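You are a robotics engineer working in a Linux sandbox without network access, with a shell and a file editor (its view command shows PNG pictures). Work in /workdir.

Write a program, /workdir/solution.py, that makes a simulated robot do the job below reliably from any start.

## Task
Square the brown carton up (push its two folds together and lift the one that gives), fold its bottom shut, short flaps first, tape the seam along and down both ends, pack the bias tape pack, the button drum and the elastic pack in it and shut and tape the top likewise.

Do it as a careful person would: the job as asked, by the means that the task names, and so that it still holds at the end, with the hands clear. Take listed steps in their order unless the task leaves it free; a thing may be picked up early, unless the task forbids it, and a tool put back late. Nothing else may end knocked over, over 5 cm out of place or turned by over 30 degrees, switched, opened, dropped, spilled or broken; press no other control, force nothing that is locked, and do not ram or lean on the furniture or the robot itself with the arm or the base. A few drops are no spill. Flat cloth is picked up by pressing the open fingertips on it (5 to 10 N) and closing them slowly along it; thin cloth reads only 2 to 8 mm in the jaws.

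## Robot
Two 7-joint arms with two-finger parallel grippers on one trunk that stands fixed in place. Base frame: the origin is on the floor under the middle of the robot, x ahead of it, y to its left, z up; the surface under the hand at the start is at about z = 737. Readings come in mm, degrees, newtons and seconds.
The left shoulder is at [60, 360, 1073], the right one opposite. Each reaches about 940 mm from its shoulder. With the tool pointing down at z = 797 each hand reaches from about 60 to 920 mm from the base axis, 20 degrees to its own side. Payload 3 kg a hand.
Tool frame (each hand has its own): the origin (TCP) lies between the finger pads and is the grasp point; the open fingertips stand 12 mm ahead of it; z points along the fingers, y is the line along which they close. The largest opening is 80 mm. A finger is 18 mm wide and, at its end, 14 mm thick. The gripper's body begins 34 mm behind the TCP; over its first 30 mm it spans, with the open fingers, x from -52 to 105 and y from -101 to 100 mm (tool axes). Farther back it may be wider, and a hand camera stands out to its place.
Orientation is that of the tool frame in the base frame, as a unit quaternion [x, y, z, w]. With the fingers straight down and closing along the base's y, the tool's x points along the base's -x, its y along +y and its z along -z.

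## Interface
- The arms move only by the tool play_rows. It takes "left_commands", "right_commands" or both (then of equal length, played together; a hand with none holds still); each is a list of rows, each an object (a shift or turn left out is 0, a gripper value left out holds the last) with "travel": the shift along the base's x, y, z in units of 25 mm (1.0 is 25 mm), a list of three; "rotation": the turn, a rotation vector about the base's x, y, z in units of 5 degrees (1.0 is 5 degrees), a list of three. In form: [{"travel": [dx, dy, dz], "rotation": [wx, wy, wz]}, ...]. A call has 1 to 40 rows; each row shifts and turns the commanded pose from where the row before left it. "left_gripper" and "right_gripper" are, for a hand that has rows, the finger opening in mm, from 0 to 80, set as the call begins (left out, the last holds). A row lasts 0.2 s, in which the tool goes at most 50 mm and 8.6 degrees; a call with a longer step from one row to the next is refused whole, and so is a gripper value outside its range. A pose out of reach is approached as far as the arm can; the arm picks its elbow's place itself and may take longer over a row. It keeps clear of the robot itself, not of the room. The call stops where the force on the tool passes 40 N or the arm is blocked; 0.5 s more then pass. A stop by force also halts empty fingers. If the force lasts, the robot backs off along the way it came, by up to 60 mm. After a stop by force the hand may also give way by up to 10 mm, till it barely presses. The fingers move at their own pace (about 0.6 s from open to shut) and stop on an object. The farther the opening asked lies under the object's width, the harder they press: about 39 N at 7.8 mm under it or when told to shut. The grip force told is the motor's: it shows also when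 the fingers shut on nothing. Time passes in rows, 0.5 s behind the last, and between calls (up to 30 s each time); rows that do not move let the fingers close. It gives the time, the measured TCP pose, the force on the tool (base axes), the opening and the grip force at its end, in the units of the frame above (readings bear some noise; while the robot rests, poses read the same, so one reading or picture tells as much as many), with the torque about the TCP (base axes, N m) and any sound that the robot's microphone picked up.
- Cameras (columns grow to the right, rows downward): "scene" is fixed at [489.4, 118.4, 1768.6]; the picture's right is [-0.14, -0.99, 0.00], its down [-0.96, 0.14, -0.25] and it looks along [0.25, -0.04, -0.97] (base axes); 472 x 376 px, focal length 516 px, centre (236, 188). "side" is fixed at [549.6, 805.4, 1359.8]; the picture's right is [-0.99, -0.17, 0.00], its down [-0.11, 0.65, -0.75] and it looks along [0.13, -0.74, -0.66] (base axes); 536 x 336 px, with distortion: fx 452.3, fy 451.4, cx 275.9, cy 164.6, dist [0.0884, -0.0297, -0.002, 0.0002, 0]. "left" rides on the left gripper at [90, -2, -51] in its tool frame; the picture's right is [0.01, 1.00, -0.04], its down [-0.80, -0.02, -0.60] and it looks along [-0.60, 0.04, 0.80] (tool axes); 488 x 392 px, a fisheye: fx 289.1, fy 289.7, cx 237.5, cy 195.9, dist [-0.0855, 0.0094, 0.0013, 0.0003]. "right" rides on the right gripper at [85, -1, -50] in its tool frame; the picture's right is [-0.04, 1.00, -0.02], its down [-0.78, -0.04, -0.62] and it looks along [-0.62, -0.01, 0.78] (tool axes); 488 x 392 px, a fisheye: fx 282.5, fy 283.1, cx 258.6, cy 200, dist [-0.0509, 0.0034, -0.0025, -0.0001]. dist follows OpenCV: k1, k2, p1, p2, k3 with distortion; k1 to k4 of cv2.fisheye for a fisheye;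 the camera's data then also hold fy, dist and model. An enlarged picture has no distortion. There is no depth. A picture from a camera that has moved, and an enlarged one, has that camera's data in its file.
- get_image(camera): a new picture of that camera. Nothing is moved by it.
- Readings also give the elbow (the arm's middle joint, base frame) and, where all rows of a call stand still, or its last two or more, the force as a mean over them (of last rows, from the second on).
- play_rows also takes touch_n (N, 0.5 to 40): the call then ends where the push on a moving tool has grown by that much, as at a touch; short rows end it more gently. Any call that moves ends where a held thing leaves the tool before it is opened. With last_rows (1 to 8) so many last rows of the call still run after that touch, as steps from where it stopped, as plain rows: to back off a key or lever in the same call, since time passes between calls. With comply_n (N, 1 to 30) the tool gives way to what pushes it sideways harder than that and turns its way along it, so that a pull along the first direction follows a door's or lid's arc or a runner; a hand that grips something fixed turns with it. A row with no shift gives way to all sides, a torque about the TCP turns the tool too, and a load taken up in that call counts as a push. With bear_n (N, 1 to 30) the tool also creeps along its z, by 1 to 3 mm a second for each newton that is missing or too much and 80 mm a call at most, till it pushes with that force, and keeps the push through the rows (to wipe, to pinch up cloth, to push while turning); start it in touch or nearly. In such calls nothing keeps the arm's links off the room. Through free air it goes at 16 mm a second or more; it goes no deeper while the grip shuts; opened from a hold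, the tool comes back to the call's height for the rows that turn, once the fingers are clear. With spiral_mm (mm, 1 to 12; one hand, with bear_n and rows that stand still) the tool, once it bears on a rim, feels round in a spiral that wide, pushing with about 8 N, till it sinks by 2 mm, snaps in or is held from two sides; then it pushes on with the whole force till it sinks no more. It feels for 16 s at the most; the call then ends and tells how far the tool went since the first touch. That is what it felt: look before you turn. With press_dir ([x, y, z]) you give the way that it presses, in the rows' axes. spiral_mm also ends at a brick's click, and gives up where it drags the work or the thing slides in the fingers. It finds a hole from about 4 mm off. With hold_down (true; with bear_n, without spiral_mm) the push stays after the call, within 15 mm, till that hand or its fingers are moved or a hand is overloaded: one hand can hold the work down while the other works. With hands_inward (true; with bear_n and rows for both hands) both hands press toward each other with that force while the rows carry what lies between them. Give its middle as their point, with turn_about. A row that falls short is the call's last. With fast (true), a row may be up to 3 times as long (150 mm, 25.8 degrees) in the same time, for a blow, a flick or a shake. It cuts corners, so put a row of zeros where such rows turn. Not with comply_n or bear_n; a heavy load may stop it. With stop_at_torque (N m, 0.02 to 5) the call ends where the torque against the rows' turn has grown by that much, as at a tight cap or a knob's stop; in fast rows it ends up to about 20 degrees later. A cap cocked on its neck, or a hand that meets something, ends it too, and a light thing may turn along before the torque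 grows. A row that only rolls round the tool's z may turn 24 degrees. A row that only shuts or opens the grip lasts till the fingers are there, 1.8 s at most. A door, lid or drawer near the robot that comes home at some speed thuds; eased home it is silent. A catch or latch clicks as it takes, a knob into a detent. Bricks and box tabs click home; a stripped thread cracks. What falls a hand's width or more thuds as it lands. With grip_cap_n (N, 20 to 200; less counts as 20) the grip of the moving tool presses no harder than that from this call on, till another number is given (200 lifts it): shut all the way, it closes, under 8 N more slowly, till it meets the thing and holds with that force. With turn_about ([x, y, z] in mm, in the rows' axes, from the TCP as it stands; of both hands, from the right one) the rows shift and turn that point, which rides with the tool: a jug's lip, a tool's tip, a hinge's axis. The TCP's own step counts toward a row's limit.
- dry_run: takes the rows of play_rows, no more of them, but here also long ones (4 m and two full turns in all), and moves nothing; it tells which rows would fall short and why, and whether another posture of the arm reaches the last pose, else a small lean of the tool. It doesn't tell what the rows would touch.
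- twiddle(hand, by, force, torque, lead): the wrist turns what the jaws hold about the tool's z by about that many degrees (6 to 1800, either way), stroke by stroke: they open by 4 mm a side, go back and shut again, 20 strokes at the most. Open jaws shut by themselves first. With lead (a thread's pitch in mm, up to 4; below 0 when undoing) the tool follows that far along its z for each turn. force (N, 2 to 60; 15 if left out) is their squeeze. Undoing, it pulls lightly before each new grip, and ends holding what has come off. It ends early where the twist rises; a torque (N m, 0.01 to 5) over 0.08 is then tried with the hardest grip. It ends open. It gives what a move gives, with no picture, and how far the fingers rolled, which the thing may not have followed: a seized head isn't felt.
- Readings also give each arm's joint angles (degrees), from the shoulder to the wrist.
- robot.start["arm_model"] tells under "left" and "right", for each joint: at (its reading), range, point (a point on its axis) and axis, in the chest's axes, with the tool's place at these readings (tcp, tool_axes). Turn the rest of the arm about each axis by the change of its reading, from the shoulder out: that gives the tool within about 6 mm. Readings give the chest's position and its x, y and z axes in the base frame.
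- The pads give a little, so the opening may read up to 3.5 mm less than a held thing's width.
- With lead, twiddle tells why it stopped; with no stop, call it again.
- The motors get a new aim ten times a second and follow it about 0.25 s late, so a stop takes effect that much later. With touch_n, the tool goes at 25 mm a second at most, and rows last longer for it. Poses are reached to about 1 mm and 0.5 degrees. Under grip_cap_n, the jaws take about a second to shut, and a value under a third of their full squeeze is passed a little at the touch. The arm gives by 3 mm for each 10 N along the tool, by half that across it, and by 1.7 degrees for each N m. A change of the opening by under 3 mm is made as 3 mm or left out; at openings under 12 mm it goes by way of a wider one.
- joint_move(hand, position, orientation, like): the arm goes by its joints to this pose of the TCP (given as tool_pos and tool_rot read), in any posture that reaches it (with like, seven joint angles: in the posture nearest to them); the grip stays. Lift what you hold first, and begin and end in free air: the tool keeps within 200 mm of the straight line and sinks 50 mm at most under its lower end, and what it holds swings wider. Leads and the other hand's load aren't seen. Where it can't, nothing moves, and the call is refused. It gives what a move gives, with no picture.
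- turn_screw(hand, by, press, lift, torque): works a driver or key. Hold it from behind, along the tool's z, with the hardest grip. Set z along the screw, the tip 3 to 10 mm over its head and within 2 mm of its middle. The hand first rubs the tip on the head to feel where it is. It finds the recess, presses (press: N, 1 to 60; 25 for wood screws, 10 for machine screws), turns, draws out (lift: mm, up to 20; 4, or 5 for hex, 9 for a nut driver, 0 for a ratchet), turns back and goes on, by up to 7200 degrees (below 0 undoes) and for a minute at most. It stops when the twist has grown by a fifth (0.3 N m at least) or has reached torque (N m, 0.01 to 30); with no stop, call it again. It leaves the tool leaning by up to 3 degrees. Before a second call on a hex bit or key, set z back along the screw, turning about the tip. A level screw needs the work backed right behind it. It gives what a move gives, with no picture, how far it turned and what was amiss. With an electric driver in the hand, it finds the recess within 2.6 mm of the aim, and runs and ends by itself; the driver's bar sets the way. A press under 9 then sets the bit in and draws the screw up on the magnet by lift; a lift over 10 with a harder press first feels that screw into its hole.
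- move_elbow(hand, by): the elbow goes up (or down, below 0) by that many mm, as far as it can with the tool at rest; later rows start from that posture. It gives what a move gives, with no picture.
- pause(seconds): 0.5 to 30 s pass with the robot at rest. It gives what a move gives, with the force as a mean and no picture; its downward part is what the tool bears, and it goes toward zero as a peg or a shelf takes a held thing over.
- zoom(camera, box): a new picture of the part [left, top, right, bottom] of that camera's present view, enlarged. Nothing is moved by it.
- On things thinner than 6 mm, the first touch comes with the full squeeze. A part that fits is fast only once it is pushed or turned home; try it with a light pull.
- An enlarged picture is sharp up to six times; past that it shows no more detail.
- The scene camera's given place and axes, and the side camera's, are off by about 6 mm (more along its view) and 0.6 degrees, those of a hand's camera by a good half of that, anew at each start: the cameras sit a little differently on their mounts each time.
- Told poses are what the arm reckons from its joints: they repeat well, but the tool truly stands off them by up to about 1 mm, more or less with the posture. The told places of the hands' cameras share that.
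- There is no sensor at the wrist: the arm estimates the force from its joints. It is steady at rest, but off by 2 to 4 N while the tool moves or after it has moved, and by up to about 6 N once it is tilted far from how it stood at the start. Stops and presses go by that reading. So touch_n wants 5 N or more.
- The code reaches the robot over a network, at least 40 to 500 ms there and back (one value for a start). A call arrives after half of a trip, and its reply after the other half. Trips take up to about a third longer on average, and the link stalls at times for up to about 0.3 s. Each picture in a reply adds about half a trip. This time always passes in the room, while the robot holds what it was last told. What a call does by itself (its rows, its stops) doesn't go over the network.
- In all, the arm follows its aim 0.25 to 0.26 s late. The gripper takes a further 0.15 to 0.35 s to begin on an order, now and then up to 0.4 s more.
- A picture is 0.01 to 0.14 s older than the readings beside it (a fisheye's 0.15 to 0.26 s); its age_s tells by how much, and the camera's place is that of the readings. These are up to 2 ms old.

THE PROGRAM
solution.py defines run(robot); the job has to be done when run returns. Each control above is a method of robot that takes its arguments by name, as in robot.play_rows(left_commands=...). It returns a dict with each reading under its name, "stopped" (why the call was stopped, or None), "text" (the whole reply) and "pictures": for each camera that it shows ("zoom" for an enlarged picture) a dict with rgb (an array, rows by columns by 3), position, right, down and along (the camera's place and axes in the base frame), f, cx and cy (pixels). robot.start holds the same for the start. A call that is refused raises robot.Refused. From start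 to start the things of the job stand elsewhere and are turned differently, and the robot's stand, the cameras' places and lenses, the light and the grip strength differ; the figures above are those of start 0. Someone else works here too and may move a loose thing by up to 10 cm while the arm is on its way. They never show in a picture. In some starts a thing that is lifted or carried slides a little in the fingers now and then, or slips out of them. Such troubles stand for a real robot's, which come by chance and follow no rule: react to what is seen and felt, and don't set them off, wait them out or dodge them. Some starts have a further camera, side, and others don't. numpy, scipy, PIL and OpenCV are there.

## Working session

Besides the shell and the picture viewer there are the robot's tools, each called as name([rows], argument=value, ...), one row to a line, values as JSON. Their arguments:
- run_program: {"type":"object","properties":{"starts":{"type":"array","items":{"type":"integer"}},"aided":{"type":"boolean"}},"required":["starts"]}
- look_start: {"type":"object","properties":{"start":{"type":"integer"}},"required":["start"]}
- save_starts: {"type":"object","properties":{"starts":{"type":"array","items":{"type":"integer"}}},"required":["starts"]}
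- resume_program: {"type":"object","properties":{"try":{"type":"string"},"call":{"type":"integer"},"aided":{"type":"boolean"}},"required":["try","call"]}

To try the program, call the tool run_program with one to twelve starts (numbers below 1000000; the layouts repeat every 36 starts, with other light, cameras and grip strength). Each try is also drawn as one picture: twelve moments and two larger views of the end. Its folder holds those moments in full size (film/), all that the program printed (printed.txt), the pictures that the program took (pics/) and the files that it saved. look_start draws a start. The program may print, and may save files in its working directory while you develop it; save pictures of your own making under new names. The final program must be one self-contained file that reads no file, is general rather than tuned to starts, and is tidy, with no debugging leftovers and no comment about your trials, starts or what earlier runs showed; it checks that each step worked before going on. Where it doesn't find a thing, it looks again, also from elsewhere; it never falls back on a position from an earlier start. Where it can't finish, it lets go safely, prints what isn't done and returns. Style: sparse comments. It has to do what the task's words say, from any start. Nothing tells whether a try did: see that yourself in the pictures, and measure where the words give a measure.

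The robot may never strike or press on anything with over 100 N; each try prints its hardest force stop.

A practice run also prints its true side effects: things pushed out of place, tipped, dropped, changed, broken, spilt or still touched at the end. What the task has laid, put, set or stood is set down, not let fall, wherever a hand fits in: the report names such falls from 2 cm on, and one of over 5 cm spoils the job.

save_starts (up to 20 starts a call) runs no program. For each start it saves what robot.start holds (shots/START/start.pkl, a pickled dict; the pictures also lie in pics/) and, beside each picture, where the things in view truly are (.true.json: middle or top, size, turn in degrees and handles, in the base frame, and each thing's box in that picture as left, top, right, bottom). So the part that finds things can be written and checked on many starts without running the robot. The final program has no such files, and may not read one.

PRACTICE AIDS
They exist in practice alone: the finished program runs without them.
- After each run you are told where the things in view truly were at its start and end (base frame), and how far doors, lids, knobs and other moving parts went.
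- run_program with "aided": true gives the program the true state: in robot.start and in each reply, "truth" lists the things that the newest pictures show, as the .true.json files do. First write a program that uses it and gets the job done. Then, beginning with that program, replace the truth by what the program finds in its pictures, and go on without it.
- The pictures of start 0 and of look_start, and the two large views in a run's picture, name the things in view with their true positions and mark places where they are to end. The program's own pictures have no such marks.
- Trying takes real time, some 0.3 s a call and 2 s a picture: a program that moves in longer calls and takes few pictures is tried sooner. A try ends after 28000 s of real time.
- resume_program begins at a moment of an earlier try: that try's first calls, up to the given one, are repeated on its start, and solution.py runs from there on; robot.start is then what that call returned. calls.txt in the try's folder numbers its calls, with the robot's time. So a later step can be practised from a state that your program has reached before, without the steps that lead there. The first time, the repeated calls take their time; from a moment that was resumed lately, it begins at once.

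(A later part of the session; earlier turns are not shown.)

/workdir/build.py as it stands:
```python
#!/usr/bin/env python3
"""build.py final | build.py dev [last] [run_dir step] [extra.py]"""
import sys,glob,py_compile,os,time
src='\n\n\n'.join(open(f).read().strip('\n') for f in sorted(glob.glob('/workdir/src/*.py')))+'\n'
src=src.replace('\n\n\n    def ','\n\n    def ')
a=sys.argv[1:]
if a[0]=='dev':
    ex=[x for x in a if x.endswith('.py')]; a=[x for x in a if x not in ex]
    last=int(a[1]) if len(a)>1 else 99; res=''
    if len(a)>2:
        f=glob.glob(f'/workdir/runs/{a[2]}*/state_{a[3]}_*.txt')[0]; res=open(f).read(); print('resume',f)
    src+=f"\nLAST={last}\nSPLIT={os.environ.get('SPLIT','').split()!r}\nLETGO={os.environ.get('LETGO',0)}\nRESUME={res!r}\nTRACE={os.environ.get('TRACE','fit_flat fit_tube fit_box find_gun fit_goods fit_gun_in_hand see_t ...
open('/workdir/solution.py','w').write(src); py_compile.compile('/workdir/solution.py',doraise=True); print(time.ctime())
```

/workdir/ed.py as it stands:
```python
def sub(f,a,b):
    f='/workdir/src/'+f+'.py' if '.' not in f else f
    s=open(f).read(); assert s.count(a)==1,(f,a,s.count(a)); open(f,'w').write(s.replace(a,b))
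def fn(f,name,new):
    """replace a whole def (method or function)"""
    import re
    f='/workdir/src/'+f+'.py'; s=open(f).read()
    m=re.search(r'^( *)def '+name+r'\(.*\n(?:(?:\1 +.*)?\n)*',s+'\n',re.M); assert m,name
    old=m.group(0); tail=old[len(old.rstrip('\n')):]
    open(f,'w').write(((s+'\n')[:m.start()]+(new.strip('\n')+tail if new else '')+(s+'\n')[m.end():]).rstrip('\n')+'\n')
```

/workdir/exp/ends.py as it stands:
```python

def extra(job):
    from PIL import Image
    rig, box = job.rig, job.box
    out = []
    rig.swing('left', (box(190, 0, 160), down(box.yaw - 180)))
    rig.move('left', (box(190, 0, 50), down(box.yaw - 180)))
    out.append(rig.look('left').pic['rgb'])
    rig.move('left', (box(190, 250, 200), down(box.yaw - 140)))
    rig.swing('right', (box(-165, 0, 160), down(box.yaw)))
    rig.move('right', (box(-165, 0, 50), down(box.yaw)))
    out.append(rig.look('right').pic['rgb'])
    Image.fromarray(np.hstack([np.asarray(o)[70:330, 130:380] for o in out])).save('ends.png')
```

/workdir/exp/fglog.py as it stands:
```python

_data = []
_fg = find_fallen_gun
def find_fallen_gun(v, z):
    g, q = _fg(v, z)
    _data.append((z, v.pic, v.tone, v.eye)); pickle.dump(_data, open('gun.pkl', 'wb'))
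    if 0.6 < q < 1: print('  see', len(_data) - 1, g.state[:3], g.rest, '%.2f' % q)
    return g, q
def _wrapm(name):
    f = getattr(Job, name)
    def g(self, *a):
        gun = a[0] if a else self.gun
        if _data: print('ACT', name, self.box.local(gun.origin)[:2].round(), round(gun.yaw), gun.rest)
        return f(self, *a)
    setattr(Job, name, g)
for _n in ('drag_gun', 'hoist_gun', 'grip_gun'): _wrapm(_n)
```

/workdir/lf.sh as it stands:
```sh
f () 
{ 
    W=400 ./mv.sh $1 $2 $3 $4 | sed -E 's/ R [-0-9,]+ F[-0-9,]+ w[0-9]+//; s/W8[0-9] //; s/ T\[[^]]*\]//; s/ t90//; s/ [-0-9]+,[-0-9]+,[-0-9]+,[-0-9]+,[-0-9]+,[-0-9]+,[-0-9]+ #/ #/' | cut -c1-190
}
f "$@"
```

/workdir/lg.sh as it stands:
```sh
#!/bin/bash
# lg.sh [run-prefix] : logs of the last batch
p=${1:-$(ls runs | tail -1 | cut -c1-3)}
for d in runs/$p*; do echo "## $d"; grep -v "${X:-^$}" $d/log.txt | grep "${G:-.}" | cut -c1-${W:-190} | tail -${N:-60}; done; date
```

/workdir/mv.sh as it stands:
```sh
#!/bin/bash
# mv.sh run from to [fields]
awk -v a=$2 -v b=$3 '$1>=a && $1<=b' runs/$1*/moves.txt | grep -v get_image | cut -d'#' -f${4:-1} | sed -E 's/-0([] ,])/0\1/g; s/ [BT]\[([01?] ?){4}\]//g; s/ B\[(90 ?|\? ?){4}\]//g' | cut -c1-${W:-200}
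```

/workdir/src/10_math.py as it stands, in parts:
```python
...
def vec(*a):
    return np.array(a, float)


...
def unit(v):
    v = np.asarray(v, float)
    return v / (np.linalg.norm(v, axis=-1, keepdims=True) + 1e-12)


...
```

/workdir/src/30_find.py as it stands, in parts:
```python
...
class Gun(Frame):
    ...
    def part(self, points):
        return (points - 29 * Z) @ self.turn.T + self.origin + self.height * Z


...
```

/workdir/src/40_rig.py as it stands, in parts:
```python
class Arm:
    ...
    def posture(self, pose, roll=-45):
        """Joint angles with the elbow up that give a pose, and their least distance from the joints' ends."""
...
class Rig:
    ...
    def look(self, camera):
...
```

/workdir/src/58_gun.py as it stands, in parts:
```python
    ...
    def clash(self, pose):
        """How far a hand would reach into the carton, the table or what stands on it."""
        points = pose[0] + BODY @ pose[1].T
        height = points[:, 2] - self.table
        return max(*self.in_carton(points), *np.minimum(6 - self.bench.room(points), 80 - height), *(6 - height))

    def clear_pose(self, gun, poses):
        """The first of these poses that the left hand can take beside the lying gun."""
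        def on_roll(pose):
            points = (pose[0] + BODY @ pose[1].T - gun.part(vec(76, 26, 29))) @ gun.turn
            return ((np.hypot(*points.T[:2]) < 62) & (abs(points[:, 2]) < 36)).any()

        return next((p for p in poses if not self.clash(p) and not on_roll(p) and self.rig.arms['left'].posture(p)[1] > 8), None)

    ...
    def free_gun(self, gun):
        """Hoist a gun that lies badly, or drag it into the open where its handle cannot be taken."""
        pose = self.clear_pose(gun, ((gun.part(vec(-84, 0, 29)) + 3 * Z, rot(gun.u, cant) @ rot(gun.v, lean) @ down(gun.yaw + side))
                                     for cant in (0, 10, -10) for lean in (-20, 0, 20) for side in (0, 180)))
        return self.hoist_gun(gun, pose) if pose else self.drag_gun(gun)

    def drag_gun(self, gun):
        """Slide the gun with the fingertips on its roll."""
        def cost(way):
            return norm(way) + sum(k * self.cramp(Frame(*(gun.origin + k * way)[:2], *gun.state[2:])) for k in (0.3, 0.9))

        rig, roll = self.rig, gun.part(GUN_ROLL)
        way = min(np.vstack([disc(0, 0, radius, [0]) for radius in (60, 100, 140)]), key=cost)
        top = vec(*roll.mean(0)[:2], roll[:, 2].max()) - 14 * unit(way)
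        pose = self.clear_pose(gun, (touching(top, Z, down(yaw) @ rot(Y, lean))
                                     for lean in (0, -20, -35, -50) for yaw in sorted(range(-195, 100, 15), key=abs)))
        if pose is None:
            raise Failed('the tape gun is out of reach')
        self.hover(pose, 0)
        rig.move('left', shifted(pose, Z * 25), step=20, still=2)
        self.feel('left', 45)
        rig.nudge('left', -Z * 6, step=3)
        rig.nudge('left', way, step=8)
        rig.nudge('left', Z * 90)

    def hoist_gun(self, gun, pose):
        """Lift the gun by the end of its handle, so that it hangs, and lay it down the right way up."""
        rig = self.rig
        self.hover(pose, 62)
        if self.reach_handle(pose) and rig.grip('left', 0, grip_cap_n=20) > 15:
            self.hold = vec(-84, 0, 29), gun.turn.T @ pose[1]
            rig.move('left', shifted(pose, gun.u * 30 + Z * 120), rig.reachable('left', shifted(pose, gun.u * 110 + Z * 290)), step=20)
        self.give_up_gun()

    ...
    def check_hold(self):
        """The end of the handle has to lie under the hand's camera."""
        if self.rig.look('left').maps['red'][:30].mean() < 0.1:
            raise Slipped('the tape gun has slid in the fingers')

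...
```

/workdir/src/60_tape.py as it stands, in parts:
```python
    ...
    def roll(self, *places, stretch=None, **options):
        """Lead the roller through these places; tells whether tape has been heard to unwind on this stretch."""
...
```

```bash
cd /workdir; X='done [0-5]\|heard: thud' W=150 ./lg.sh
```

```text
## runs/086_start38
[121 271s] DROP at 0.63
[128 283s] ACT hoist_gun [-150.  243.] 80 hub
[152 352s] ACT grip_gun [ 54. 252.] -15 plate
[158 367s] RECOVERED ] box 546,104,857 y15 t90
[165 382s] DROP at 1.29
[172 393s] ACT hoist_gun [-14. 197.] 17 roll
[180 415s] >> veer stopped in row 3 (left hand): the held thing left the tool
[181 417s] STOPPED stopped in row 3 (left hand): the held thing left the tool; the commanded pose is now the measured one ['fetch_gun', 'free_gun', 'g
[188 426s] ACT hoist_gun [-132.  217.] 7 roll
[190 435s] >> hover left hand out of reach, approached as far as the arm can: row 3 (row 3: the arm would meet the robot's body; short by 26.0 mm and 
[190 435s] STOPPED a pose is out of reach ['fetch_gun', 'free_gun', 'g', 'hoist_gun', 'hover', 'move', '_split', 'go']
[190 435s] END real 771 s
## runs/086_start41
[111 239s] DROP at 1.17
[118 251s] ACT hoist_gun [ 59. 169.] -12 plate
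[141 302s] ACT grip_gun [ 54. 256.] -14 plate
[147 317s] RECOVERED ] box 548,104,867 y15 t90
[154 332s] DROP at 3.41
[174 363s] STOPPED the tape gun is not in sight ['fetch_gun', 'look_for_gun']
[193 392s] STOPPED the tape gun is not in sight ['fetch_gun', 'look_for_gun']
[193 392s] END real 723 s
## runs/086_start44
[122 277s] DROP at 0.88
[129 288s] ACT drag_gun [107. 160.] -1 plate
[149 328s] ACT grip_gun [ 98. 297.] -2 plate
[155 342s] RECOVERED ] box 538,153,862 y15 t90
[162 357s] DROP at 1.07
[169 368s] ACT hoist_gun [ 11. 200.] 19 roll
[193 427s] ACT grip_gun [ 52. 228.] -39 plate
[199 442s] RECOVERED ] box 540,154,862 y15 t90
[206 454s] DROP at 0.58
[213 465s] ACT drag_gun [-123.  315.] 11 roll
[225 488s] ACT drag_gun [-124.  320.] 12 roll
[237 511s] ACT drag_gun [-124.  328.] 12 roll
[249 535s] ACT drag_gun [-142.  336.] 11 roll
[261 560s] ACT drag_gun [-144.  339.] 10 roll
[267 574s] >> drag_gun stopped in row 3 (left hand): the force on the tool passed its limit at 46 N 
[268 576s] STOPPED stopped in row 3 (left hand): the force on the tool passed its limit at 46 N (the readings are from after the stop); the commanded 
[274 587s] ACT drag_gun [-144.  340.] 9 roll
[280 602s] >> drag_gun stopped in row 3 (left hand): the force on the tool passed its limit at 46 N 
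[281 603s] STOPPED stopped in row 3 (left hand): the force on the tool passed its limit at 46 N (the readings are from after the stop); the commanded 
[281 603s] END real 1088 s
## runs/086_start47
[110 260s] DROP at 2.01
[117 272s] ACT hoist_gun [-58. 140.] 16 roll
[141 332s] ACT grip_gun [ 44. 234.] -37 plate
[147 348s] RECOVERED ] box 550,106,871 y14 t90
[154 362s] DROP at 0.84
[161 374s] ACT drag_gun [184. 124.] 21 plate
[178 413s] ACT grip_gun [260. 239.] 20 plate
[184 428s] RECOVERED ] box 550,106,871 y14 t90
[191 440s] DROP at 0.50
[198 451s] ACT drag_gun [ 43. 208.] 50 roll
[210 478s] ACT hoist_gun [ 40. 350.] 50 roller
[231 542s] ACT hoist_gun [ 33. 222.] -24 hub
[254 604s] ACT grip_gun [ 54. 255.] -15 plate
[260 621s] RECOVERED ] box 551,106,871 y13 t90
[267 634s] DROP at 0.46
[274 646s] ACT hoist_gun [  8. 414.] 49 hub
[297 706s] ACT grip_gun [ 59. 251.] -15 plate
[303 722s] RECOVERED ] box 551,106,871 y13 t90
[310 737s] DROP at 0.82
[317 748s] ACT drag_gun [165. 105.] 19 plate
[320 757s] >> drag_gun the left forearm leant on something, up to 10 N
[334 786s] ACT grip_gun [243. 221.] 18 plate
[340 801s] RECOVERED ] box 551,106,871 y13 t90
[340 801s] END real 1466 s
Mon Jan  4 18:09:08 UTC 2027
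```

```bash
cd /workdir; for f in runs/07[0-9]*/moves.txt runs/08*/moves.txt; do awk -v f=${f:5:12} '/ grip_gun | fetch_gun | hoist_gun | pick /{g=$1} /left the tool/{match($0,/row [0-9]+/); print f, $1, $2, "after", $1-g, substr($0,RSTART,RLENGTH), $4}' $f; done; bash lf.sh 086_start44 213 221 1,2 | sed -E 's/ box [-0-9,]+ y[0-9]+//' | cut -c1-130;  bash lf.sh 086_start38 176 180 1,2 | sed -E 's/ box [-0-9,]+ y[0-9]+//' | cut -c1-130
```

```text
076_start49/ 133 roll after 31 row 18 472,336,1098
077_start49/ 91 roll after 91 row 3 498,293,1143
081_start62/ 51 L after 51 row 8 F0,0,1
082_start50/ 83 grip_gun after 0 row 6 521,396,873
082_start62/ 72 L after 72 row 8 F-1,2,3
085_start41/ 221 lay_gun after 4 row 15 526,366,994
085_start53/ 165 L after 4 row 6 F0,-0,-1
086_start38/ 180 veer after 2 row 3 515,296,1111
214 veer L 406,433,1115 F2,1,-1 w0  # -6,-37,-5,147,-3,70,-9 28,56,19,57,13,80,-113 
215 hover L 405,434,985 F2,0,0 w0  # -6,-28,-6,160,-4,47,-9 28,56,19,57,13,80,-113 
216 drag_gun L 405,434,879 F3,0,2 w0  # -6,-10,-7,165,-3,25,-10 28,56,19,57,13,79,-113 
217 feel L 406,434,854 F2,0,0 w0 B[90 90 86 85] stopped in row 15 (left hand): touch # -5,-4,-7,165,-1,20,-11 28,56,19,57,13,80,-1
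218 feel L 406,434,854 F2,0,1 w0  # -5,-4,-7,165,-2,20,-11 28,56,19,57,13,79,-113 
219 drag_gun L 407,434,854 F-1,0,16 w0  # -5,-4,-7,165,-2,19,-11 28,56,19,56,13,80,-113 
220 drag_gun L 462,451,854 F-1,-5,12 w0  # -5,4,-7,154,2,23,-14 28,56,19,56,13,80,-113 
221 drag_gun L 462,452,938 F2,1,-1 w0  # -6,-10,-8,153,-2,38,-11 28,56,19,57,13,79,-113 
176 reach_handle L 411,263,754 F-3,0,1 w62  # 2,22,21,153,74,0,-35 24,50,17,68,14,76,-118 
177 hoist_gun L 411,263,753 F0,0,0 w37  # 3,23,21,153,74,0,-35 24,50,17,68,14,76,-118 
178 hoist_gun L 515,297,1043 F-2,0,-6 w34  # 7,-15,-2,140,11,51,16 24,50,17,68,14,76,-118 
179 give_up_gun L 515,297,1042 F-2,0,-6 w34  # 7,-15,-2,140,12,51,16 24,50,17,68,14,76,-118 
180 veer L 515,296,1111 F-2,0,-1 w15 B[90 90 85 86] stopped in row 3 (left hand): the held thing left the tool # 6,-19,-2,134,10,6
```

```bash
cd /workdir; cat > /tmp/e.py <<'E'
from ed import *
sub('58_gun','''        top = vec(*roll.mean(0)[:2], roll[:, 2].max()) - 14 * unit(way)
''','''        way, lead = (-70 * gun.turn[:, 2], 20) if gun.rest == 'roll' and unit(way) @ gun.u > 0.4 else (way, -14)
        top = vec(*roll.mean(0)[:2], roll[:, 2].max()) + lead * unit(way)
''')
sub('58_gun','''"""Slide the gun with the fingertips on its roll."""''','''"""Slide the gun with the fingertips on its roll, or tip it onto its plate where it would only roll."""''')
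sub('58_gun',"gun.part(vec(-84, 0, 29))","gun.part(vec(-78, 0, 29))")
sub('58_gun',"self.hold = vec(-84, 0, 29)","self.hold = vec(-78, 0, 29)")
sub('58_gun',"""        return next((p for p in poses if not self.clash(p) and not on_roll(p) and self.rig.arms['left'].posture(p)[1] > 8), None)""",
"""        clear = (p for p in poses if p[0][0] > 320 and not self.clash(p) and not on_roll(p))
        return next((p for p in clear if self.rig.arms['left'].posture(p)[1] > 5), None)""")
sub('58_gun',"""        if self.rig.look('left').maps['red'][:30].mean() < 0.1:""","""        maps = self.rig.look('left').maps
        if np.maximum(maps['red'], maps['dark'] > 0.99)[:30].mean() < 0.2:""")
E
PYTHONPATH=$PYTHONPATH:. python3 /tmp/e.py; TRACE=none ./build.py dev 99 exp/fglog.py exp/ends.py
```

```text
Mon Jan  4 18:10:38 2027
```

run_program(starts=[37,44,47,52,53,62], aided=true)

```text
start 37: the program ran to its end; ended at 1075 s after 541 calls; force stops 0; side effects: post carton front top is still touched; tape gun is still touched; picture: runs/087_start37/film.png
truly, at the start (base frame, mm): brown carton middle [611.0, 144.0, 749.0], turned -97.0 degrees; bias tape pack middle [610.0, -323.0, 774.0], turned -122.0 degrees; brown carton inside top [567.0, 149.0, 825.0], turned -97.0 degrees; button drum middle [553.0, -251.0, 775.0], turned 112.0 degrees; elastic pack middle [667.0, -256.0, 773.0], turned 54.0 degrees; red tape gun middle [578.0, 400.0, 776.0], turned 20.0 degrees; brown carton left wall middle [615.0, 178.0, 755.0], turned to 2.0 degrees (shut 90.0, open 0.0); brown carton left bottom flap middle [531.0, 188.0, 755.0], turned to 0.0 degrees (shut 90.0, open 0.0); brown carton left top flap middle [700.0, 169.0, 755.0], turned to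 0.0 degrees (shut 90.0, open 0.0); brown carton front bottom flap middle [523.0, 154.0, 749.0], turned to 0.0 degrees (shut 90.0, open 0.0); brown carton front top flap middle [700.0, 133.0, 749.0], turned to 0.0 degrees (shut 90.0, open 0.0); order board middle [614.0, -286.0, 753.0], turned -92.0 degrees; brown carton back wall middle [594.0, -5.0, 758.0], turned to 178.0 degrees (shut 90.0, open 0.0); brown carton back bottom flap middle [506.0, 5.0, 758.0], turned to 0.0 degrees (shut 90.0, open 0.0); carton leaflet middle [874.0, 40.0, 880.0], turned -100.0 degrees; small yellow t-shirt middle [473.0, -529.0, 797.0], its own corners (two of the hem, then the upper outer ends) [[484.0, -608.0, 767.0], [470.0, -536.0, 767.0], [568.0, -473.0, 767.0], [401.0, -590.0, 767.0]], the middle of its top edge [490.0, -444.0, 771.0], 20% lying open
truly, at the end (base frame, mm): brown carton middle [692.0, 37.0, 799.0], turned 157.0 degrees; bias tape pack middle [720.0, 92.0, 766.0], turned 72.0 degrees; brown carton inside top [722.0, 108.0, 755.0], turned 157.0 degrees; button drum middle [747.0, 151.0, 767.0], turned -94.0 degrees; elastic pack middle [704.0, 97.0, 796.0], turned -103.0 degrees; red tape gun middle [594.0, 94.0, 986.0], turned -158.0 degrees; brown carton right top flap middle [652.0, 139.0, 847.0], turned to 89.7 degrees (shut 90.0, open 0.0); brown carton front top flap middle [707.0, 72.0, 850.0], turned to 89.7 degrees (shut 90.0, open 0.0); brown carton right wall middle [616.0, 153.0, 800.0], turned to 87.4 degrees (shut 90.0, open 0.0); brown carton front bottom flap middle [707.0, 73.0, 749.0], turned to 89.6 degrees (shut 90.0, open 0.0); brown carton back top flap middle [731.0, 146.0, 851.0], turned to 89.6 degrees (shut 90.0, open 0.0); brown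 carton left top flap middle [786.0, 79.0, 847.0], turned to 89.7 degrees (shut 90.0, open 0.0); brown carton back bottom flap middle [731.0, 147.0, 749.0], turned to 89.6 degrees (shut 90.0, open 0.0); brown carton back wall middle [746.0, 181.0, 800.0], turned to 92.6 degrees (shut 90.0, open 0.0); brown carton left bottom flap middle [787.0, 80.0, 753.0], turned to 89.7 degrees (shut 90.0, open 0.0); brown carton left wall middle [822.0, 66.0, 800.0], turned to 87.4 degrees (shut 90.0, open 0.0)
truly, parts that move: brown carton left wall turns from 90 (shut) to 0 (open) degrees: 2 at the start, 2 to 91.3 on the way, 87.4 at the end; brown carton left bottom flap turns from 90 (shut) to 0 (open) degrees: 0 at the start, 0 to 99.5 on the way, 89.7 at the end; brown carton left top flap turns from 90 (shut) to 0 (open) degrees: 0 at the start, 0 to 90.7 on the way, 89.7 at the end; brown carton front bottom flap turns from 90 (shut) to 0 (open) degrees: 0 at the start, -0.8 to 90.3 on the way, 89.6 at the end; brown carton front top flap turns from 90 (shut) to 0 (open) degrees: 0 at the start, -2.1 to 90.3 on the way, 89.7 at the end; brown carton back wall turns from 90 (shut) to 0 (open) degrees: 178 at the start, 88.7 to 178 on the way, 92.6 at the end; brown carton back bottom flap turns from 90 (shut) to 0 (open) degrees: 0 at the start, -0.4 to 90.3 on the way, 89.6 at the end; brown carton right wall turns from 90 (shut) to 0 (open) degrees: 2 at the start, 2 to 91.3 on the way, 87.4 at the end

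start 44: the program ran to its end; ended at 890 s after 401 calls; force stops 0; side effects: none; picture: runs/087_start44/film.png
truly, at the start (base frame, mm): bias tape pack middle [611.0, -93.0, 761.0], turned -155.0 degrees; brown carton inside top [593.0, 324.0, 814.0], turned -173.0 degrees; button drum middle [545.0, -29.0, 762.0], turned -135.0 degrees; elastic pack middle [642.0, 4.0, 760.0], turned 15.0 degrees; brown carton back bottom flap middle [439.0, 349.0, 746.0], turned to 0.0 degrees (shut 90.0, open 0.0); brown carton right bottom flap middle [404.0, 340.0, 739.0], turned to -0.0 degrees (shut 90.0, open 0.0); brown carton front bottom flap middle [587.0, 367.0, 737.0], turned to 0.0 degrees (shut 90.0, open 0.0); order board middle [609.0, -54.0, 741.0], turned -71.0 degrees; red tape gun middle [594.0, 606.0, 764.0], turned -13.0 degrees; brown carton left bottom flap middle [623.0, 368.0, 743.0], turned to 0.0 degrees (shut 90.0, open 0.0); brown carton back wall middle [450.0, 261.0, 746.0], turned to 178.0 degrees (shut 90.0, open 0.0); brown carton left wall middle [633.0, 284.0, 743.0], turned to 2.0 degrees (shut 90.0, open 0.0); brown carton back top flap middle [461.0, 172.0, 746.0], turned to 0.0 degrees (shut 90.0, open 0.0); brown carton front top flap middle [610.0, 191.0, 737.0], turned to 0.0 degrees (shut 90.0, open 0.0); brown carton left top flap middle [644.0, 199.0, 743.0], turned to 0.0 degrees (shut 90.0, open 0.0); small yellow t-shirt middle [749.0, -293.0, 787.0], its own corners (two of the hem, then the upper outer ends) [[790.0, -360.0, 756.0], [749.0, -300.0, 756.0], [813.0, -203.0, 756.0], [707.0, -377.0, 756.0]], the middle of its top edge [730.0, -208.0, 760.0], 20% lying open
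truly, at the end (base frame, mm): brown carton middle [404.0, 37.0, 788.0], turned -168.0 degrees; bias tape pack middle [391.0, 91.0, 753.0], turned 100.0 degrees; brown carton inside top [388.0, 112.0, 743.0], turned -168.0 degrees; button drum middle [373.0, 154.0, 754.0], turned 57.0 degrees; elastic pack middle [384.0, 92.0, 780.0], turned 100.0 degrees; brown carton right top flap middle [313.0, 97.0, 834.0], turned to 89.9 degrees (shut 90.0, open 0.0); brown carton right wall middle [276.0, 88.0, 788.0], turned to 87.5 degrees (shut 90.0, open 0.0); brown carton right bottom flap middle [313.0, 97.0, 741.0], turned to 89.7 degrees (shut 90.0, open 0.0); brown carton back top flap middle [374.0, 148.0, 838.0], turned to 90.2 degrees (shut 90.0, open 0.0); brown carton front top flap middle [396.0, 74.0, 838.0], turned to 90.2 degrees (shut 90.0, open 0.0); brown carton back wall middle [366.0, 186.0, 787.0], turned to 92.5 degrees (shut 90.0, open 0.0); brown carton back bottom flap middle [374.0, 148.0, 737.0], turned to 90.0 degrees (shut 90.0, open 0.0); brown carton front bottom flap middle [396.0, 74.0, 737.0], turned to 90.0 degrees (shut 90.0, open 0.0); brown carton left top flap middle [458.0, 125.0, 834.0], turned to 89.9 degrees (shut 90.0, open 0.0); brown carton left bottom flap middle [458.0, 125.0, 741.0], turned to 89.7 degrees (shut 90.0, open 0.0); brown carton left wall middle [495.0, 135.0, 788.0], turned to 87.5 degrees (shut 90.0, open 0.0)
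truly, parts that move: brown carton back bottom flap turns from 90 (shut) to 0 (open) degrees: 0 at the start, 0 to 90.3 on the way, 90 at the end; brown carton right bottom flap turns from 90 (shut) to 0 (open) degrees: -0 at the start, -0 to 90.3 on the way, 89.7 at the end; brown carton front bottom flap turns from 90 (shut) to 0 (open) degrees: 0 at the start, -0.3 to 90.3 on the way, 90 at the end; brown carton left bottom flap turns from 90 (shut) to 0 (open) degrees: 0 at the start, 0 to 99.8 on the way, 89.7 at the end; brown carton back wall turns from 90 (shut) to 0 (open) degrees: 178 at the start, 89.9 to 178 on the way, 92.5 at the end; brown carton left wall turns from 90 (shut) to 0 (open) degrees: 2 at the start, 2 to 90.1 on the way, 87.5 at the end; brown carton back top flap turns from 90 (shut) to 0 (open) degrees: 0 at the start, -91.4 to 90.3 on the way, 90.2 at the end; brown carton front top flap turns from 90 (shut) to 0 (open) degrees: 0 at the start, -2.5 to 90.3 on the way, 90.2 at the end

start 47: the program ran to its end; ended at 613 s after 289 calls; force stops 1, the hardest at 40 N; side effects: none; picture: runs/087_start47/film.png
truly, at the start (base frame, mm): brown carton middle [683.0, 298.0, 747.0], turned -94.0 degrees; bias tape pack middle [836.0, -50.0, 772.0], turned 100.0 degrees; brown carton inside top [638.0, 301.0, 823.0], turned -94.0 degrees; button drum middle [892.0, -105.0, 773.0], turned 38.0 degrees; elastic pack middle [774.0, -104.0, 771.0], turned -64.0 degrees; brown carton left bottom flap middle [601.0, 339.0, 753.0], turned to 0.0 degrees (shut 90.0, open 0.0); brown carton front bottom flap middle [594.0, 304.0, 747.0], turned to 0.0 degrees (shut 90.0, open 0.0); small yellow t-shirt middle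 [725.0, -335.0, 798.0], its own corners (two of the hem, then the upper outer ends) [[731.0, -414.0, 767.0], [721.0, -342.0, 767.0], [823.0, -285.0, 767.0], [649.0, -390.0, 767.0]], the middle of its top edge [748.0, -251.0, 771.0], 21% lying open
truly, at the end (base frame, mm): brown carton middle [393.0, 97.0, 797.0], turned 90.0 degrees; bias tape pack middle [521.0, -217.0, 760.0], turned 99.0 degrees; brown carton inside top [469.0, 97.0, 753.0], turned 90.0 degrees; button drum middle [892.0, -105.0, 773.0], turned 38.0 degrees; elastic pack middle [774.0, -104.0, 771.0], turned -64.0 degrees; brown carton left top flap middle [469.0, -12.0, 882.0], turned to 0.0 degrees (shut 90.0, open 0.0); brown carton right top flap middle [470.0, 212.0, 882.0], turned to 0.0 degrees (shut 90.0, open 0.0); brown carton left wall middle [469.0, -12.0, 797.0], turned to 87.5 degrees (shut 90.0, open 0.0); brown carton right wall middle [470.0, 212.0, 797.0], turned to 87.5 degrees (shut 90.0, open 0.0); brown carton front top flap middle [393.0, 97.0, 886.0], turned to -0.1 degrees (shut 90.0, open 0.0); brown carton back top flap middle [580.0, 103.0, 865.0], turned to -63.6 degrees (shut 90.0, open 0.0); brown carton left bottom flap middle [468.0, 26.0, 750.0], turned to 89.8 degrees (shut 90.0, open 0.0); brown carton right bottom flap middle [471.0, 174.0, 750.0], turned to 89.8 degrees (shut 90.0, open 0.0); brown carton back wall middle [546.0, 103.0, 797.0], turned to 92.5 degrees (shut 90.0, open 0.0); brown carton front bottom flap middle [431.0, 97.0, 747.0], turned to 90.1 degrees (shut 90.0, open 0.0); brown carton back bottom flap middle [508.0, 103.0, 747.0], turned to 90.1 degrees (shut 90.0, open 0.0)
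truly, parts that move: brown carton left bottom flap turns from 90 (shut) to 0 (open) degrees: 0 at the start, 0 to 100.1 on the way, 89.8 at the end; brown carton front bottom flap turns from 90 (shut) to 0 (open) degrees: 0 at the start, -0.4 to 90.3 on the way, 90.1 at the end; brown carton left wall turns from 90 (shut) to 0 (open) degrees: 2 at the start, 2 to 90.9 on the way, 87.5 at the end; brown carton right wall turns from 90 (shut) to 0 (open) degrees: 2 at the start, 2 to 90.9 on the way, 87.5 at the end; brown carton back wall turns from 90 (shut) to 0 (open) degrees: 178 at the start, 89.1 to 178 on the way, 92.5 at the end; brown carton left top flap turns from 90 (shut) to 0 (open) degrees: 0 at the start, 0 to 0 on the way, 0 at the end; brown carton back top flap turns from 90 (shut) to 0 (open) degrees: 0 at the start, -63.7 to 4.6 on the way, -63.6 at the end; brown carton right bottom flap turns from 90 (shut) to 0 (open) degrees: -0 at the start, -0 to 91.1 on the way, 89.8 at the end

start 52: the program ran to its end; ended at 913 s after 404 calls; force stops 0; side effects: none; picture: runs/087_start52/film.png
truly, at the start (base frame, mm): bias tape pack middle [685.0, -59.0, 760.0], turned 175.0 degrees; brown carton inside top [634.0, 330.0, 812.0], turned -128.0 degrees; button drum middle [699.0, -160.0, 761.0], turned -156.0 degrees; elastic pack middle [634.0, -131.0, 759.0], turned -39.0 degrees; order board middle [678.0, -106.0, 740.0], turned 82.0 degrees; brown carton left bottom flap middle [624.0, 383.0, 742.0], turned to 0.0 degrees (shut 90.0, open 0.0); brown carton front bottom flap middle [599.0, 357.0, 736.0], turned to 0.0 degrees (shut 90.0, open 0.0); brown carton right top flap middle [624.0, 105.0, 738.0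], turned to -0.0 degrees (shut 90.0, open 0.0); brown carton right wall middle [557.0, 156.0, 738.0], turned to 2.0 degrees (shut 90.0, open 0.0); brown carton back bottom flap middle [508.0, 239.0, 745.0], turned to 0.0 degrees (shut 90.0, open 0.0); brown carton back top flap middle [649.0, 130.0, 745.0], turned to 0.0 degrees (shut 90.0, open 0.0); brown carton back wall middle [578.0, 184.0, 745.0], turned to 178.0 degrees (shut 90.0, open 0.0); brown carton left wall middle [691.0, 331.0, 742.0], turned to 2.0 degrees (shut 90.0, open 0.0); brown carton right bottom flap middle [490.0, 208.0, 738.0], turned to -0.0 degrees (shut 90.0, open 0.0); brown carton left top flap middle [758.0, 279.0, 742.0], turned to 0.0 degrees (shut 90.0, open 0.0); brown carton front top flap middle [740.0, 249.0, 736.0], turned to 0.0 degrees (shut 90.0, open 0.0)
truly, at the end (base frame, mm): brown carton middle [461.0, 10.0, 786.0], turned -168.0 degrees; bias tape pack middle [441.0, 61.0, 752.0], turned -78.0 degrees; button drum middle [429.0, 126.0, 753.0], turned -51.0 degrees; elastic pack middle [442.0, 65.0, 781.0], turned 103.0 degrees; brown carton right top flap middle [369.0, 70.0, 833.0], turned to 90.0 degrees (shut 90.0, open 0.0); brown carton right wall middle [332.0, 60.0, 786.0], turned to 87.4 degrees (shut 90.0, open 0.0); brown carton back top flap middle [429.0, 121.0, 837.0], turned to 90.2 degrees (shut 90.0, open 0.0); brown carton front top flap middle [452.0, 47.0, 837.0], turned to 90.3 degrees (shut 90.0, open 0.0); brown carton back wall middle [421.0, 158.0, 786.0], turned to 92.6 degrees (shut 90.0, open 0.0); brown carton back bottom flap middle [429.0, 121.0, 736.0], turned to 90.0 degrees (shut 90.0, open 0.0); brown carton front bottom flap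 middle [452.0, 47.0, 736.0], turned to 90.0 degrees (shut 90.0, open 0.0); brown carton left top flap middle [513.0, 98.0, 833.0], turned to 90.0 degrees (shut 90.0, open 0.0); brown carton left bottom flap middle [513.0, 98.0, 739.0], turned to 89.7 degrees (shut 90.0, open 0.0); brown carton left wall middle [550.0, 108.0, 786.0], turned to 87.4 degrees (shut 90.0, open 0.0); order board middle [678.0, -106.0, 740.0], turned 82.0 degrees
truly, parts that move: brown carton left bottom flap turns from 90 (shut) to 0 (open) degrees: 0 at the start, 0 to 99.5 on the way, 89.7 at the end; brown carton front bottom flap turns from 90 (shut) to 0 (open) degrees: 0 at the start, -0.4 to 90.3 on the way, 90 at the end; brown carton right top flap turns from 90 (shut) to 0 (open) degrees: -0 at the start, -0 to 99.2 on the way, 90 at the end; brown carton right wall turns from 90 (shut) to 0 (open) degrees: 2 at the start, 2 to 90 on the way, 87.4 at the end; brown carton back bottom flap turns from 90 (shut) to 0 (open) degrees: 0 at the start, 0 to 90.3 on the way, 90 at the end; brown carton back top flap turns from 90 (shut) to 0 (open) degrees: 0 at the start, -93.9 to 90.3 on the way, 90.2 at the end; brown carton back wall turns from 90 (shut) to 0 (open) degrees: 178 at the start, 90 to 178 on the way, 92.6 at the end; brown carton left wall turns from 90 (shut) to 0 (open) degrees: 2 at the start, 2 to 90 on the way, 87.4 at the end

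start 53: the program ran to its end; ended at 913 s after 447 calls; force stops 0; side effects: none; picture: runs/087_start53/film.png
truly, at the start (base frame, mm): bias tape pack middle [488.0, -80.0, 771.0], turned -99.0 degrees; brown carton inside top [616.0, 246.0, 823.0], turned 151.0 degrees; button drum middle [594.0, -51.0, 772.0], turned 168.0 degrees; elastic pack middle [559.0, -133.0, 770.0], turned -100.0 degrees; small yellow t-shirt middle [556.0, -359.0, 796.0], its own corners (two of the hem, then the upper outer ends) [[546.0, -438.0, 766.0], [551.0, -366.0, 766.0], [662.0, -329.0, 766.0], [470.0, -400.0, 766.0]], the middle of its top edge [593.0, -281.0, 770.0], 21% lying open; order board middle [536.0, -91.0, 750.0], turned 168.0 degrees; brown carton back bottom flap middle [507.0, 358.0, 756.0], turned to 0.0 degrees (shut 90.0, open 0.0); dark willow basket middle [565.0, -364.0, 782.0], turned -10.0 degrees; brown carton back wall middle [463.0, 281.0, 756.0], turned to 178.0 degrees (shut 90.0, open 0.0); brown carton front bottom flap middle [638.0, 285.0, 747.0], turned to 0.0 degrees (shut 90.0, open 0.0); red tape gun middle [710.0, 502.0, 774.0], turned -3.0 degrees; brown carton left bottom flap middle [666.0, 264.0, 753.0], turned to 0.0 degrees (shut 90.0, open 0.0); brown carton left wall middle [625.0, 190.0, 753.0], turned to 2.0 degrees (shut 90.0, open 0.0); brown carton back top flap middle [420.0, 203.0, 756.0], turned to 0.0 degrees (shut 90.0, open 0.0); brown carton right top flap middle [391.0, 224.0, 749.0], turned to -0.0 degrees (shut 90.0, open 0.0); brown carton left top flap middle [583.0, 116.0, 753.0], turned to 0.0 degrees (shut 90.0, open 0.0)
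truly, at the end (base frame, mm): brown carton middle [402.0, 47.0, 797.0], turned -167.0 degrees; bias tape pack middle [388.0, 100.0, 764.0], turned 102.0 degrees; brown carton inside top [385.0, 122.0, 753.0], turned -167.0 degrees; button drum middle [373.0, 164.0, 764.0], turned -5.0 degrees; elastic pack middle [387.0, 103.0, 793.0], turned 103.0 degrees; brown carton right top flap middle [309.0, 107.0, 844.0], turned to 89.8 degrees (shut 90.0, open 0.0); brown carton right wall middle [273.0, 97.0, 797.0], turned to 87.4 degrees (shut 90.0, open 0.0); brown carton back top flap middle [370.0, 158.0, 848.0], turned to 90.0 degrees (shut 90.0, open 0.0); brown carton front top flap middle [393.0, 84.0, 848.0], turned to 90.1 degrees (shut 90.0, open 0.0); brown carton back wall middle [362.0, 195.0, 797.0], turned to 92.6 degrees (shut 90.0, open 0.0); brown carton back bottom flap middle [370.0, 158.0, 747.0], turned to 90.0 degrees (shut 90.0, open 0.0); brown carton front bottom flap middle [393.0, 84.0, 747.0], turned to 90.0 degrees (shut 90.0, open 0.0); brown carton left top flap middle [454.0, 136.0, 844.0], turned to 89.8 degrees (shut 90.0, open 0.0); brown carton left bottom flap middle [454.0, 136.0, 750.0], turned to 89.7 degrees (shut 90.0, open 0.0); brown carton left wall middle [491.0, 146.0, 797.0], turned to 87.4 degrees (shut 90.0, open 0.0); red tape gun middle [709.0, 503.0, 774.0], turned -3.0 degrees
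truly, parts that move: brown carton back bottom flap turns from 90 (shut) to 0 (open) degrees: 0 at the start, -1.3 to 90.3 on the way, 90 at the end; brown carton back wall turns from 90 (shut) to 0 (open) degrees: 178 at the start, 89.1 to 178 on the way, 92.6 at the end; brown carton front bottom flap turns from 90 (shut) to 0 (open) degrees: 0 at the start, -0.2 to 90.3 on the way, 90 at the end; brown carton left bottom flap turns from 90 (shut) to 0 (open) degrees: 0 at the start, 0 to 100.1 on the way, 89.7 at the end; brown carton left wall turns from 90 (shut) to 0 (open) degrees: 2 at the start, 2 to 90.9 on the way, 87.4 at the end; brown carton back top flap turns from 90 (shut) to 0 (open) degrees: 0 at the start, -93.2 to 90.3 on the way, 90 at the end; brown carton right top flap turns from 90 (shut) to 0 (open) degrees: -0 at the start, -0.1 to 99.3 on the way, 89.8 at the end; brown carton left top flap turns from 90 (shut) to 0 (open) degrees: 0 at the start, 0 to 90.5 on the way, 89.8 at the end

start 62: the program ran to its end; ended at 401 s after 201 calls; force stops 0; side effects: post carton front bottom is still touched; tape gun is still touched; picture: runs/087_start62/film.png
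truly, at the start (base frame, mm): bias tape pack middle [776.0, -222.0, 764.0], turned -158.0 degrees; brown carton inside top [719.0, 208.0, 818.0], turned 148.0 degrees; button drum middle [717.0, -164.0, 766.0], turned -81.0 degrees; elastic pack middle [832.0, -153.0, 763.0], turned 172.0 degrees; brown carton back bottom flap middle [616.0, 325.0, 750.0], turned to 0.0 degrees (shut 90.0, open 0.0); brown carton back wall middle [569.0, 250.0, 750.0], turned to 178.0 degrees (shut 90.0, open 0.0); brown carton right bottom flap middle [584.0, 341.0, 744.0], turned to -0.0 degrees (shut 90.0, open 0.0); brown carton right wall middle [539.0, 269.0, 744.0], turned to 2.0 degrees (shut 90.0, open 0.0); brown carton back top flap middle [522.0, 175.0, 750.0], turned to 0.0 degrees (shut 90.0, open 0.0); brown carton right top flap middle [494.0, 196.0, 744.0], turned to -0.0 degrees (shut 90.0, open 0.0); brown carton front bottom flap middle [743.0, 246.0, 741.0], turned to 0.0 degrees (shut 90.0, open 0.0); brown carton left bottom flap middle [771.0, 224.0, 748.0], turned to 0.0 degrees (shut 90.0, open 0.0); brown carton left wall middle [726.0, 152.0, 748.0], turned to 2.0 degrees (shut 90.0, open 0.0); red tape gun middle [760.0, 450.0, 768.0], turned 12.0 degrees; brown carton front top flap middle [649.0, 95.0, 741.0], turned to 0.0 degrees (shut 90.0, open 0.0); brown carton left top flap middle [681.0, 80.0, 748.0], turned to 0.0 degrees (shut 90.0, open 0.0)
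truly, at the end (base frame, mm): brown carton middle [419.0, -8.0, 866.0], turned 18.0 degrees; bias tape pack middle [776.0, -222.0, 764.0], turned -158.0 degrees; brown carton inside top [396.0, 65.0, 910.0], turned 18.0 degrees; button drum middle [717.0, -164.0, 766.0], turned -81.0 degrees; elastic pack middle [832.0, -153.0, 763.0], turned 172.0 degrees; brown carton front bottom flap middle [408.0, 28.0, 916.0], turned to 90.3 degrees (shut 90.0, open 0.0); brown carton right bottom flap middle [468.0, 89.0, 913.0], turned to 90.0 degrees (shut 90.0, open 0.0); brown carton back bottom flap middle [389.0, 103.0, 916.0], turned to 90.3 degrees (shut 90.0, open 0.0); brown carton left bottom flap middle [328.0, 43.0, 913.0], turned to 90.0 degrees (shut 90.0, open 0.0); brown carton right wall middle [505.0, 100.0, 866.0], turned to 88.2 degrees (shut 90.0, open 0.0); brown carton back wall middle [377.0, 140.0, 866.0], turned to 91.8 degrees (shut 90.0, open 0.0); red tape gun middle [585.0, 125.0, 945.0], turned -162.0 degrees; brown carton front top flap middle [419.0, -8.0, 777.0], turned to -0.1 degrees (shut 90.0, open 0.0); brown carton left wall middle [291.0, 32.0, 866.0], turned to 88.2 degrees (shut 90.0, open 0.0); brown carton right top flap middle [505.0, 100.0, 781.0], turned to -0.1 degrees (shut 90.0, open 0.0); brown carton back top flap middle [377.0, 139.0, 777.0], turned to 1.3 degrees (shut 90.0, open 0.0)
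truly, parts that move: brown carton back bottom flap turns from 90 (shut) to 0 (open) degrees: 0 at the start, 0 to 90.3 on the way, 90.3 at the end; brown carton back wall turns from 90 (shut) to 0 (open) degrees: 178 at the start, 88.7 to 178 on the way, 91.8 at the end; brown carton right bottom flap turns from 90 (shut) to 0 (open) degrees: -0 at the start, -0.1 to 91 on the way, 90 at the end; brown carton right wall turns from 90 (shut) to 0 (open) degrees: 2 at the start, 2 to 91.4 on the way, 88.2 at the end; brown carton back top flap turns from 90 (shut) to 0 (open) degrees: 0 at the start, -1.5 to 4.8 on the way, 1.3 at the end; brown carton right top flap turns from 90 (shut) to 0 (open) degrees: -0 at the start, -0.1 to -0 on the way, -0.1 at the end; brown carton front bottom flap turns from 90 (shut) to 0 (open) degrees: 0 at the start, -0.1 to 90.3 on the way, 90.3 at the end; brown carton left bottom flap turns from 90 (shut) to 0 (open) degrees: 0 at the start, 0 to 99.6 on the way, 90 at the end
```

```bash
cd /workdir; X='done [0-9] \|done 1[0-3]' W=190 ./lg.sh
```

```text
## runs/087_start37
[135 274s] >> tape_far_end left hand out of reach, approached as far as the arm can: row 1
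[342 698s] Taping stopped: the tape does not run along the seam
[362 741s] ACT grip_gun [-22. 296.] -15 plate
[391 792s] Taping stopped: the tape does not run along the seam
[411 836s] ACT grip_gun [-32. 302.] -15 plate
[440 888s] Taping stopped: the tape does not run along the seam
[460 930s] ACT grip_gun [-26. 299.] -15 plate
[489 981s] Taping stopped: the tape does not run along the seam
[509 1024s] ACT grip_gun [-27. 299.] -15 plate
[538 1075s] Taping stopped: the tape does not run along the seam
[538 1075s] FAILED 14 tape the top Failed('the seam could not be taped') W87 B[90 90 90 90] T[90 90 90 90] box 719,109,800 y157 t90 tape:1289
## runs/087_start44
[227 507s] Packing the bias tape pack stopped: the fingers missed the bias tape pack
[392 873s] done 14 tape the top W88 B[90 ? 90 ?] T[90 90 90 90] front 404,37,788 y-168 t90 
[401 889s] END real 1631 s
## runs/087_start47
[221 513s] >> pick stopped in row 7 (right hand): the force on the tool passed its limit at 40 N 
[221 513s] Packing the bias tape pack stopped: the hand met something above the bias tape pack
[236 536s] Packing the bias tape pack stopped: the hand met something above the bias tape pack
[251 559s] Packing the bias tape pack stopped: the hand met something above the bias tape pack
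[266 582s] Packing the bias tape pack stopped: the hand met something above the bias tape pack
[281 605s] Packing the bias tape pack stopped: the hand met something above the bias tape pack
[286 610s] FAILED 9 pack the bias tape pack Failed('the bias tape pack could not be packed') W88 B[90 90 90 90] T[0 0 -0 -64] box 470,100,797 y90 t90 pack:1399 < <lambda>:633
## runs/087_start52
[303 705s] >> grip_gun stopped in row 6 (left hand): the held thing left the tool
[304 706s] Taping stopped: stopped in row 6 (left hand): the held thing left the tool; the commanded pose is now the measured one
[319 734s] ACT grip_gun [339. 337.] -6 plate
[325 749s] >> grip_gun stopped in row 5 (left hand): the held thing left the tool
[326 751s] Taping stopped: stopped in row 5 (left hand): the held thing left the tool; the commanded pose is now the measured one
[341 778s] ACT grip_gun [338. 339.] -8 plate
[395 895s] done 14 tape the top W87 B[90 90 90 ?] T[90 90 90 90] front 461,10,786 y-168 t90 
[404 913s] END real 1686 s
## runs/087_start53
[217 460s] >> lift_hands stopped in row 4 (right hand): the held thing left the tool
[217 460s] Packing the bias tape pack stopped: stopped in row 4 (right hand): the held thing left the tool; the commanded pose is now the measured one
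[376 785s] >> return_gun stopped in row 26 (left hand): the held thing left the tool
[377 786s] Taping stopped: stopped in row 26 (left hand): the held thing left the tool; the commanded pose is now the measured one
[388 804s] ACT grip_gun [363. 259.] -8 plate
[395 819s] >> return_gun stopped in row 6 (left hand): the held thing left the tool
[396 820s] Taping stopped: stopped in row 6 (left hand): the held thing left the tool; the commanded pose is now the measured one
[407 838s] ACT grip_gun [369. 236.] 3 plate
[413 851s] >> grip_gun stopped in row 5 (left hand): the held thing left the tool
[414 852s] Taping stopped: stopped in row 5 (left hand): the held thing left the tool; the commanded pose is now the measured one
[425 870s] ACT grip_gun [368. 226.] 6 plate
[438 897s] done 14 tape the top W87 B[90 ? 90 ?] T[90 90 90 90] front 402,47,797 y-167 t90 
[447 913s] END real 1757 s
## runs/087_start62
[60 118s] REFUSED stand_up joint_move it found no way there; nothing moved
[118 254s] >> grip_gun stopped in row 5 (left hand): the held thing left the tool
[119 255s] Taping stopped: stopped in row 5 (left hand): the held thing left the tool; the commanded pose is now the measured one
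[133 279s] ACT grip_gun [246. 269.] 11 plate
[139 292s] >> grip_gun stopped in row 6 (left hand): the held thing left the tool
[140 294s] Taping stopped: stopped in row 6 (left hand): the held thing left the tool; the commanded pose is now the measured one
[154 316s] ACT grip_gun [228. 235.] 28 plate
[186 372s] >> tape_far_end left hand out of reach, approached as far as the arm can: row 1
[193 394s] >> roll left hand out of reach, approached as far as the arm can: row 6 (row 6: joint 7 at its end (1 is at the shoulder); short by 5.0 mm and 1.0 degrees)
[193 394s] Taping stopped: a pose is out of reach
[195 397s] >> veer left hand out of reach, approached as far as the arm can: row 1 (row 1: joint 7 at its end (1 is at the shoulder); short by 10.0 mm and 1.0 degrees)
[195 397s] Taping stopped: a pose is out of reach
[197 400s] >> veer left hand out of reach, approached as far as the arm can: row 1 (row 1: joint 7 at its end (1 is at the shoulder); short by 16.0 mm and 0.0 degrees)
[197 400s] Taping stopped: a pose is out of reach
[197 400s] FAILED 6 tape the bottom Failed('the seam could not be taped') W88 B[90 90 90 90] T[? -0 -0 1] box 398,66,866 y18 t90 tape:1289
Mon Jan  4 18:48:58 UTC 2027
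```

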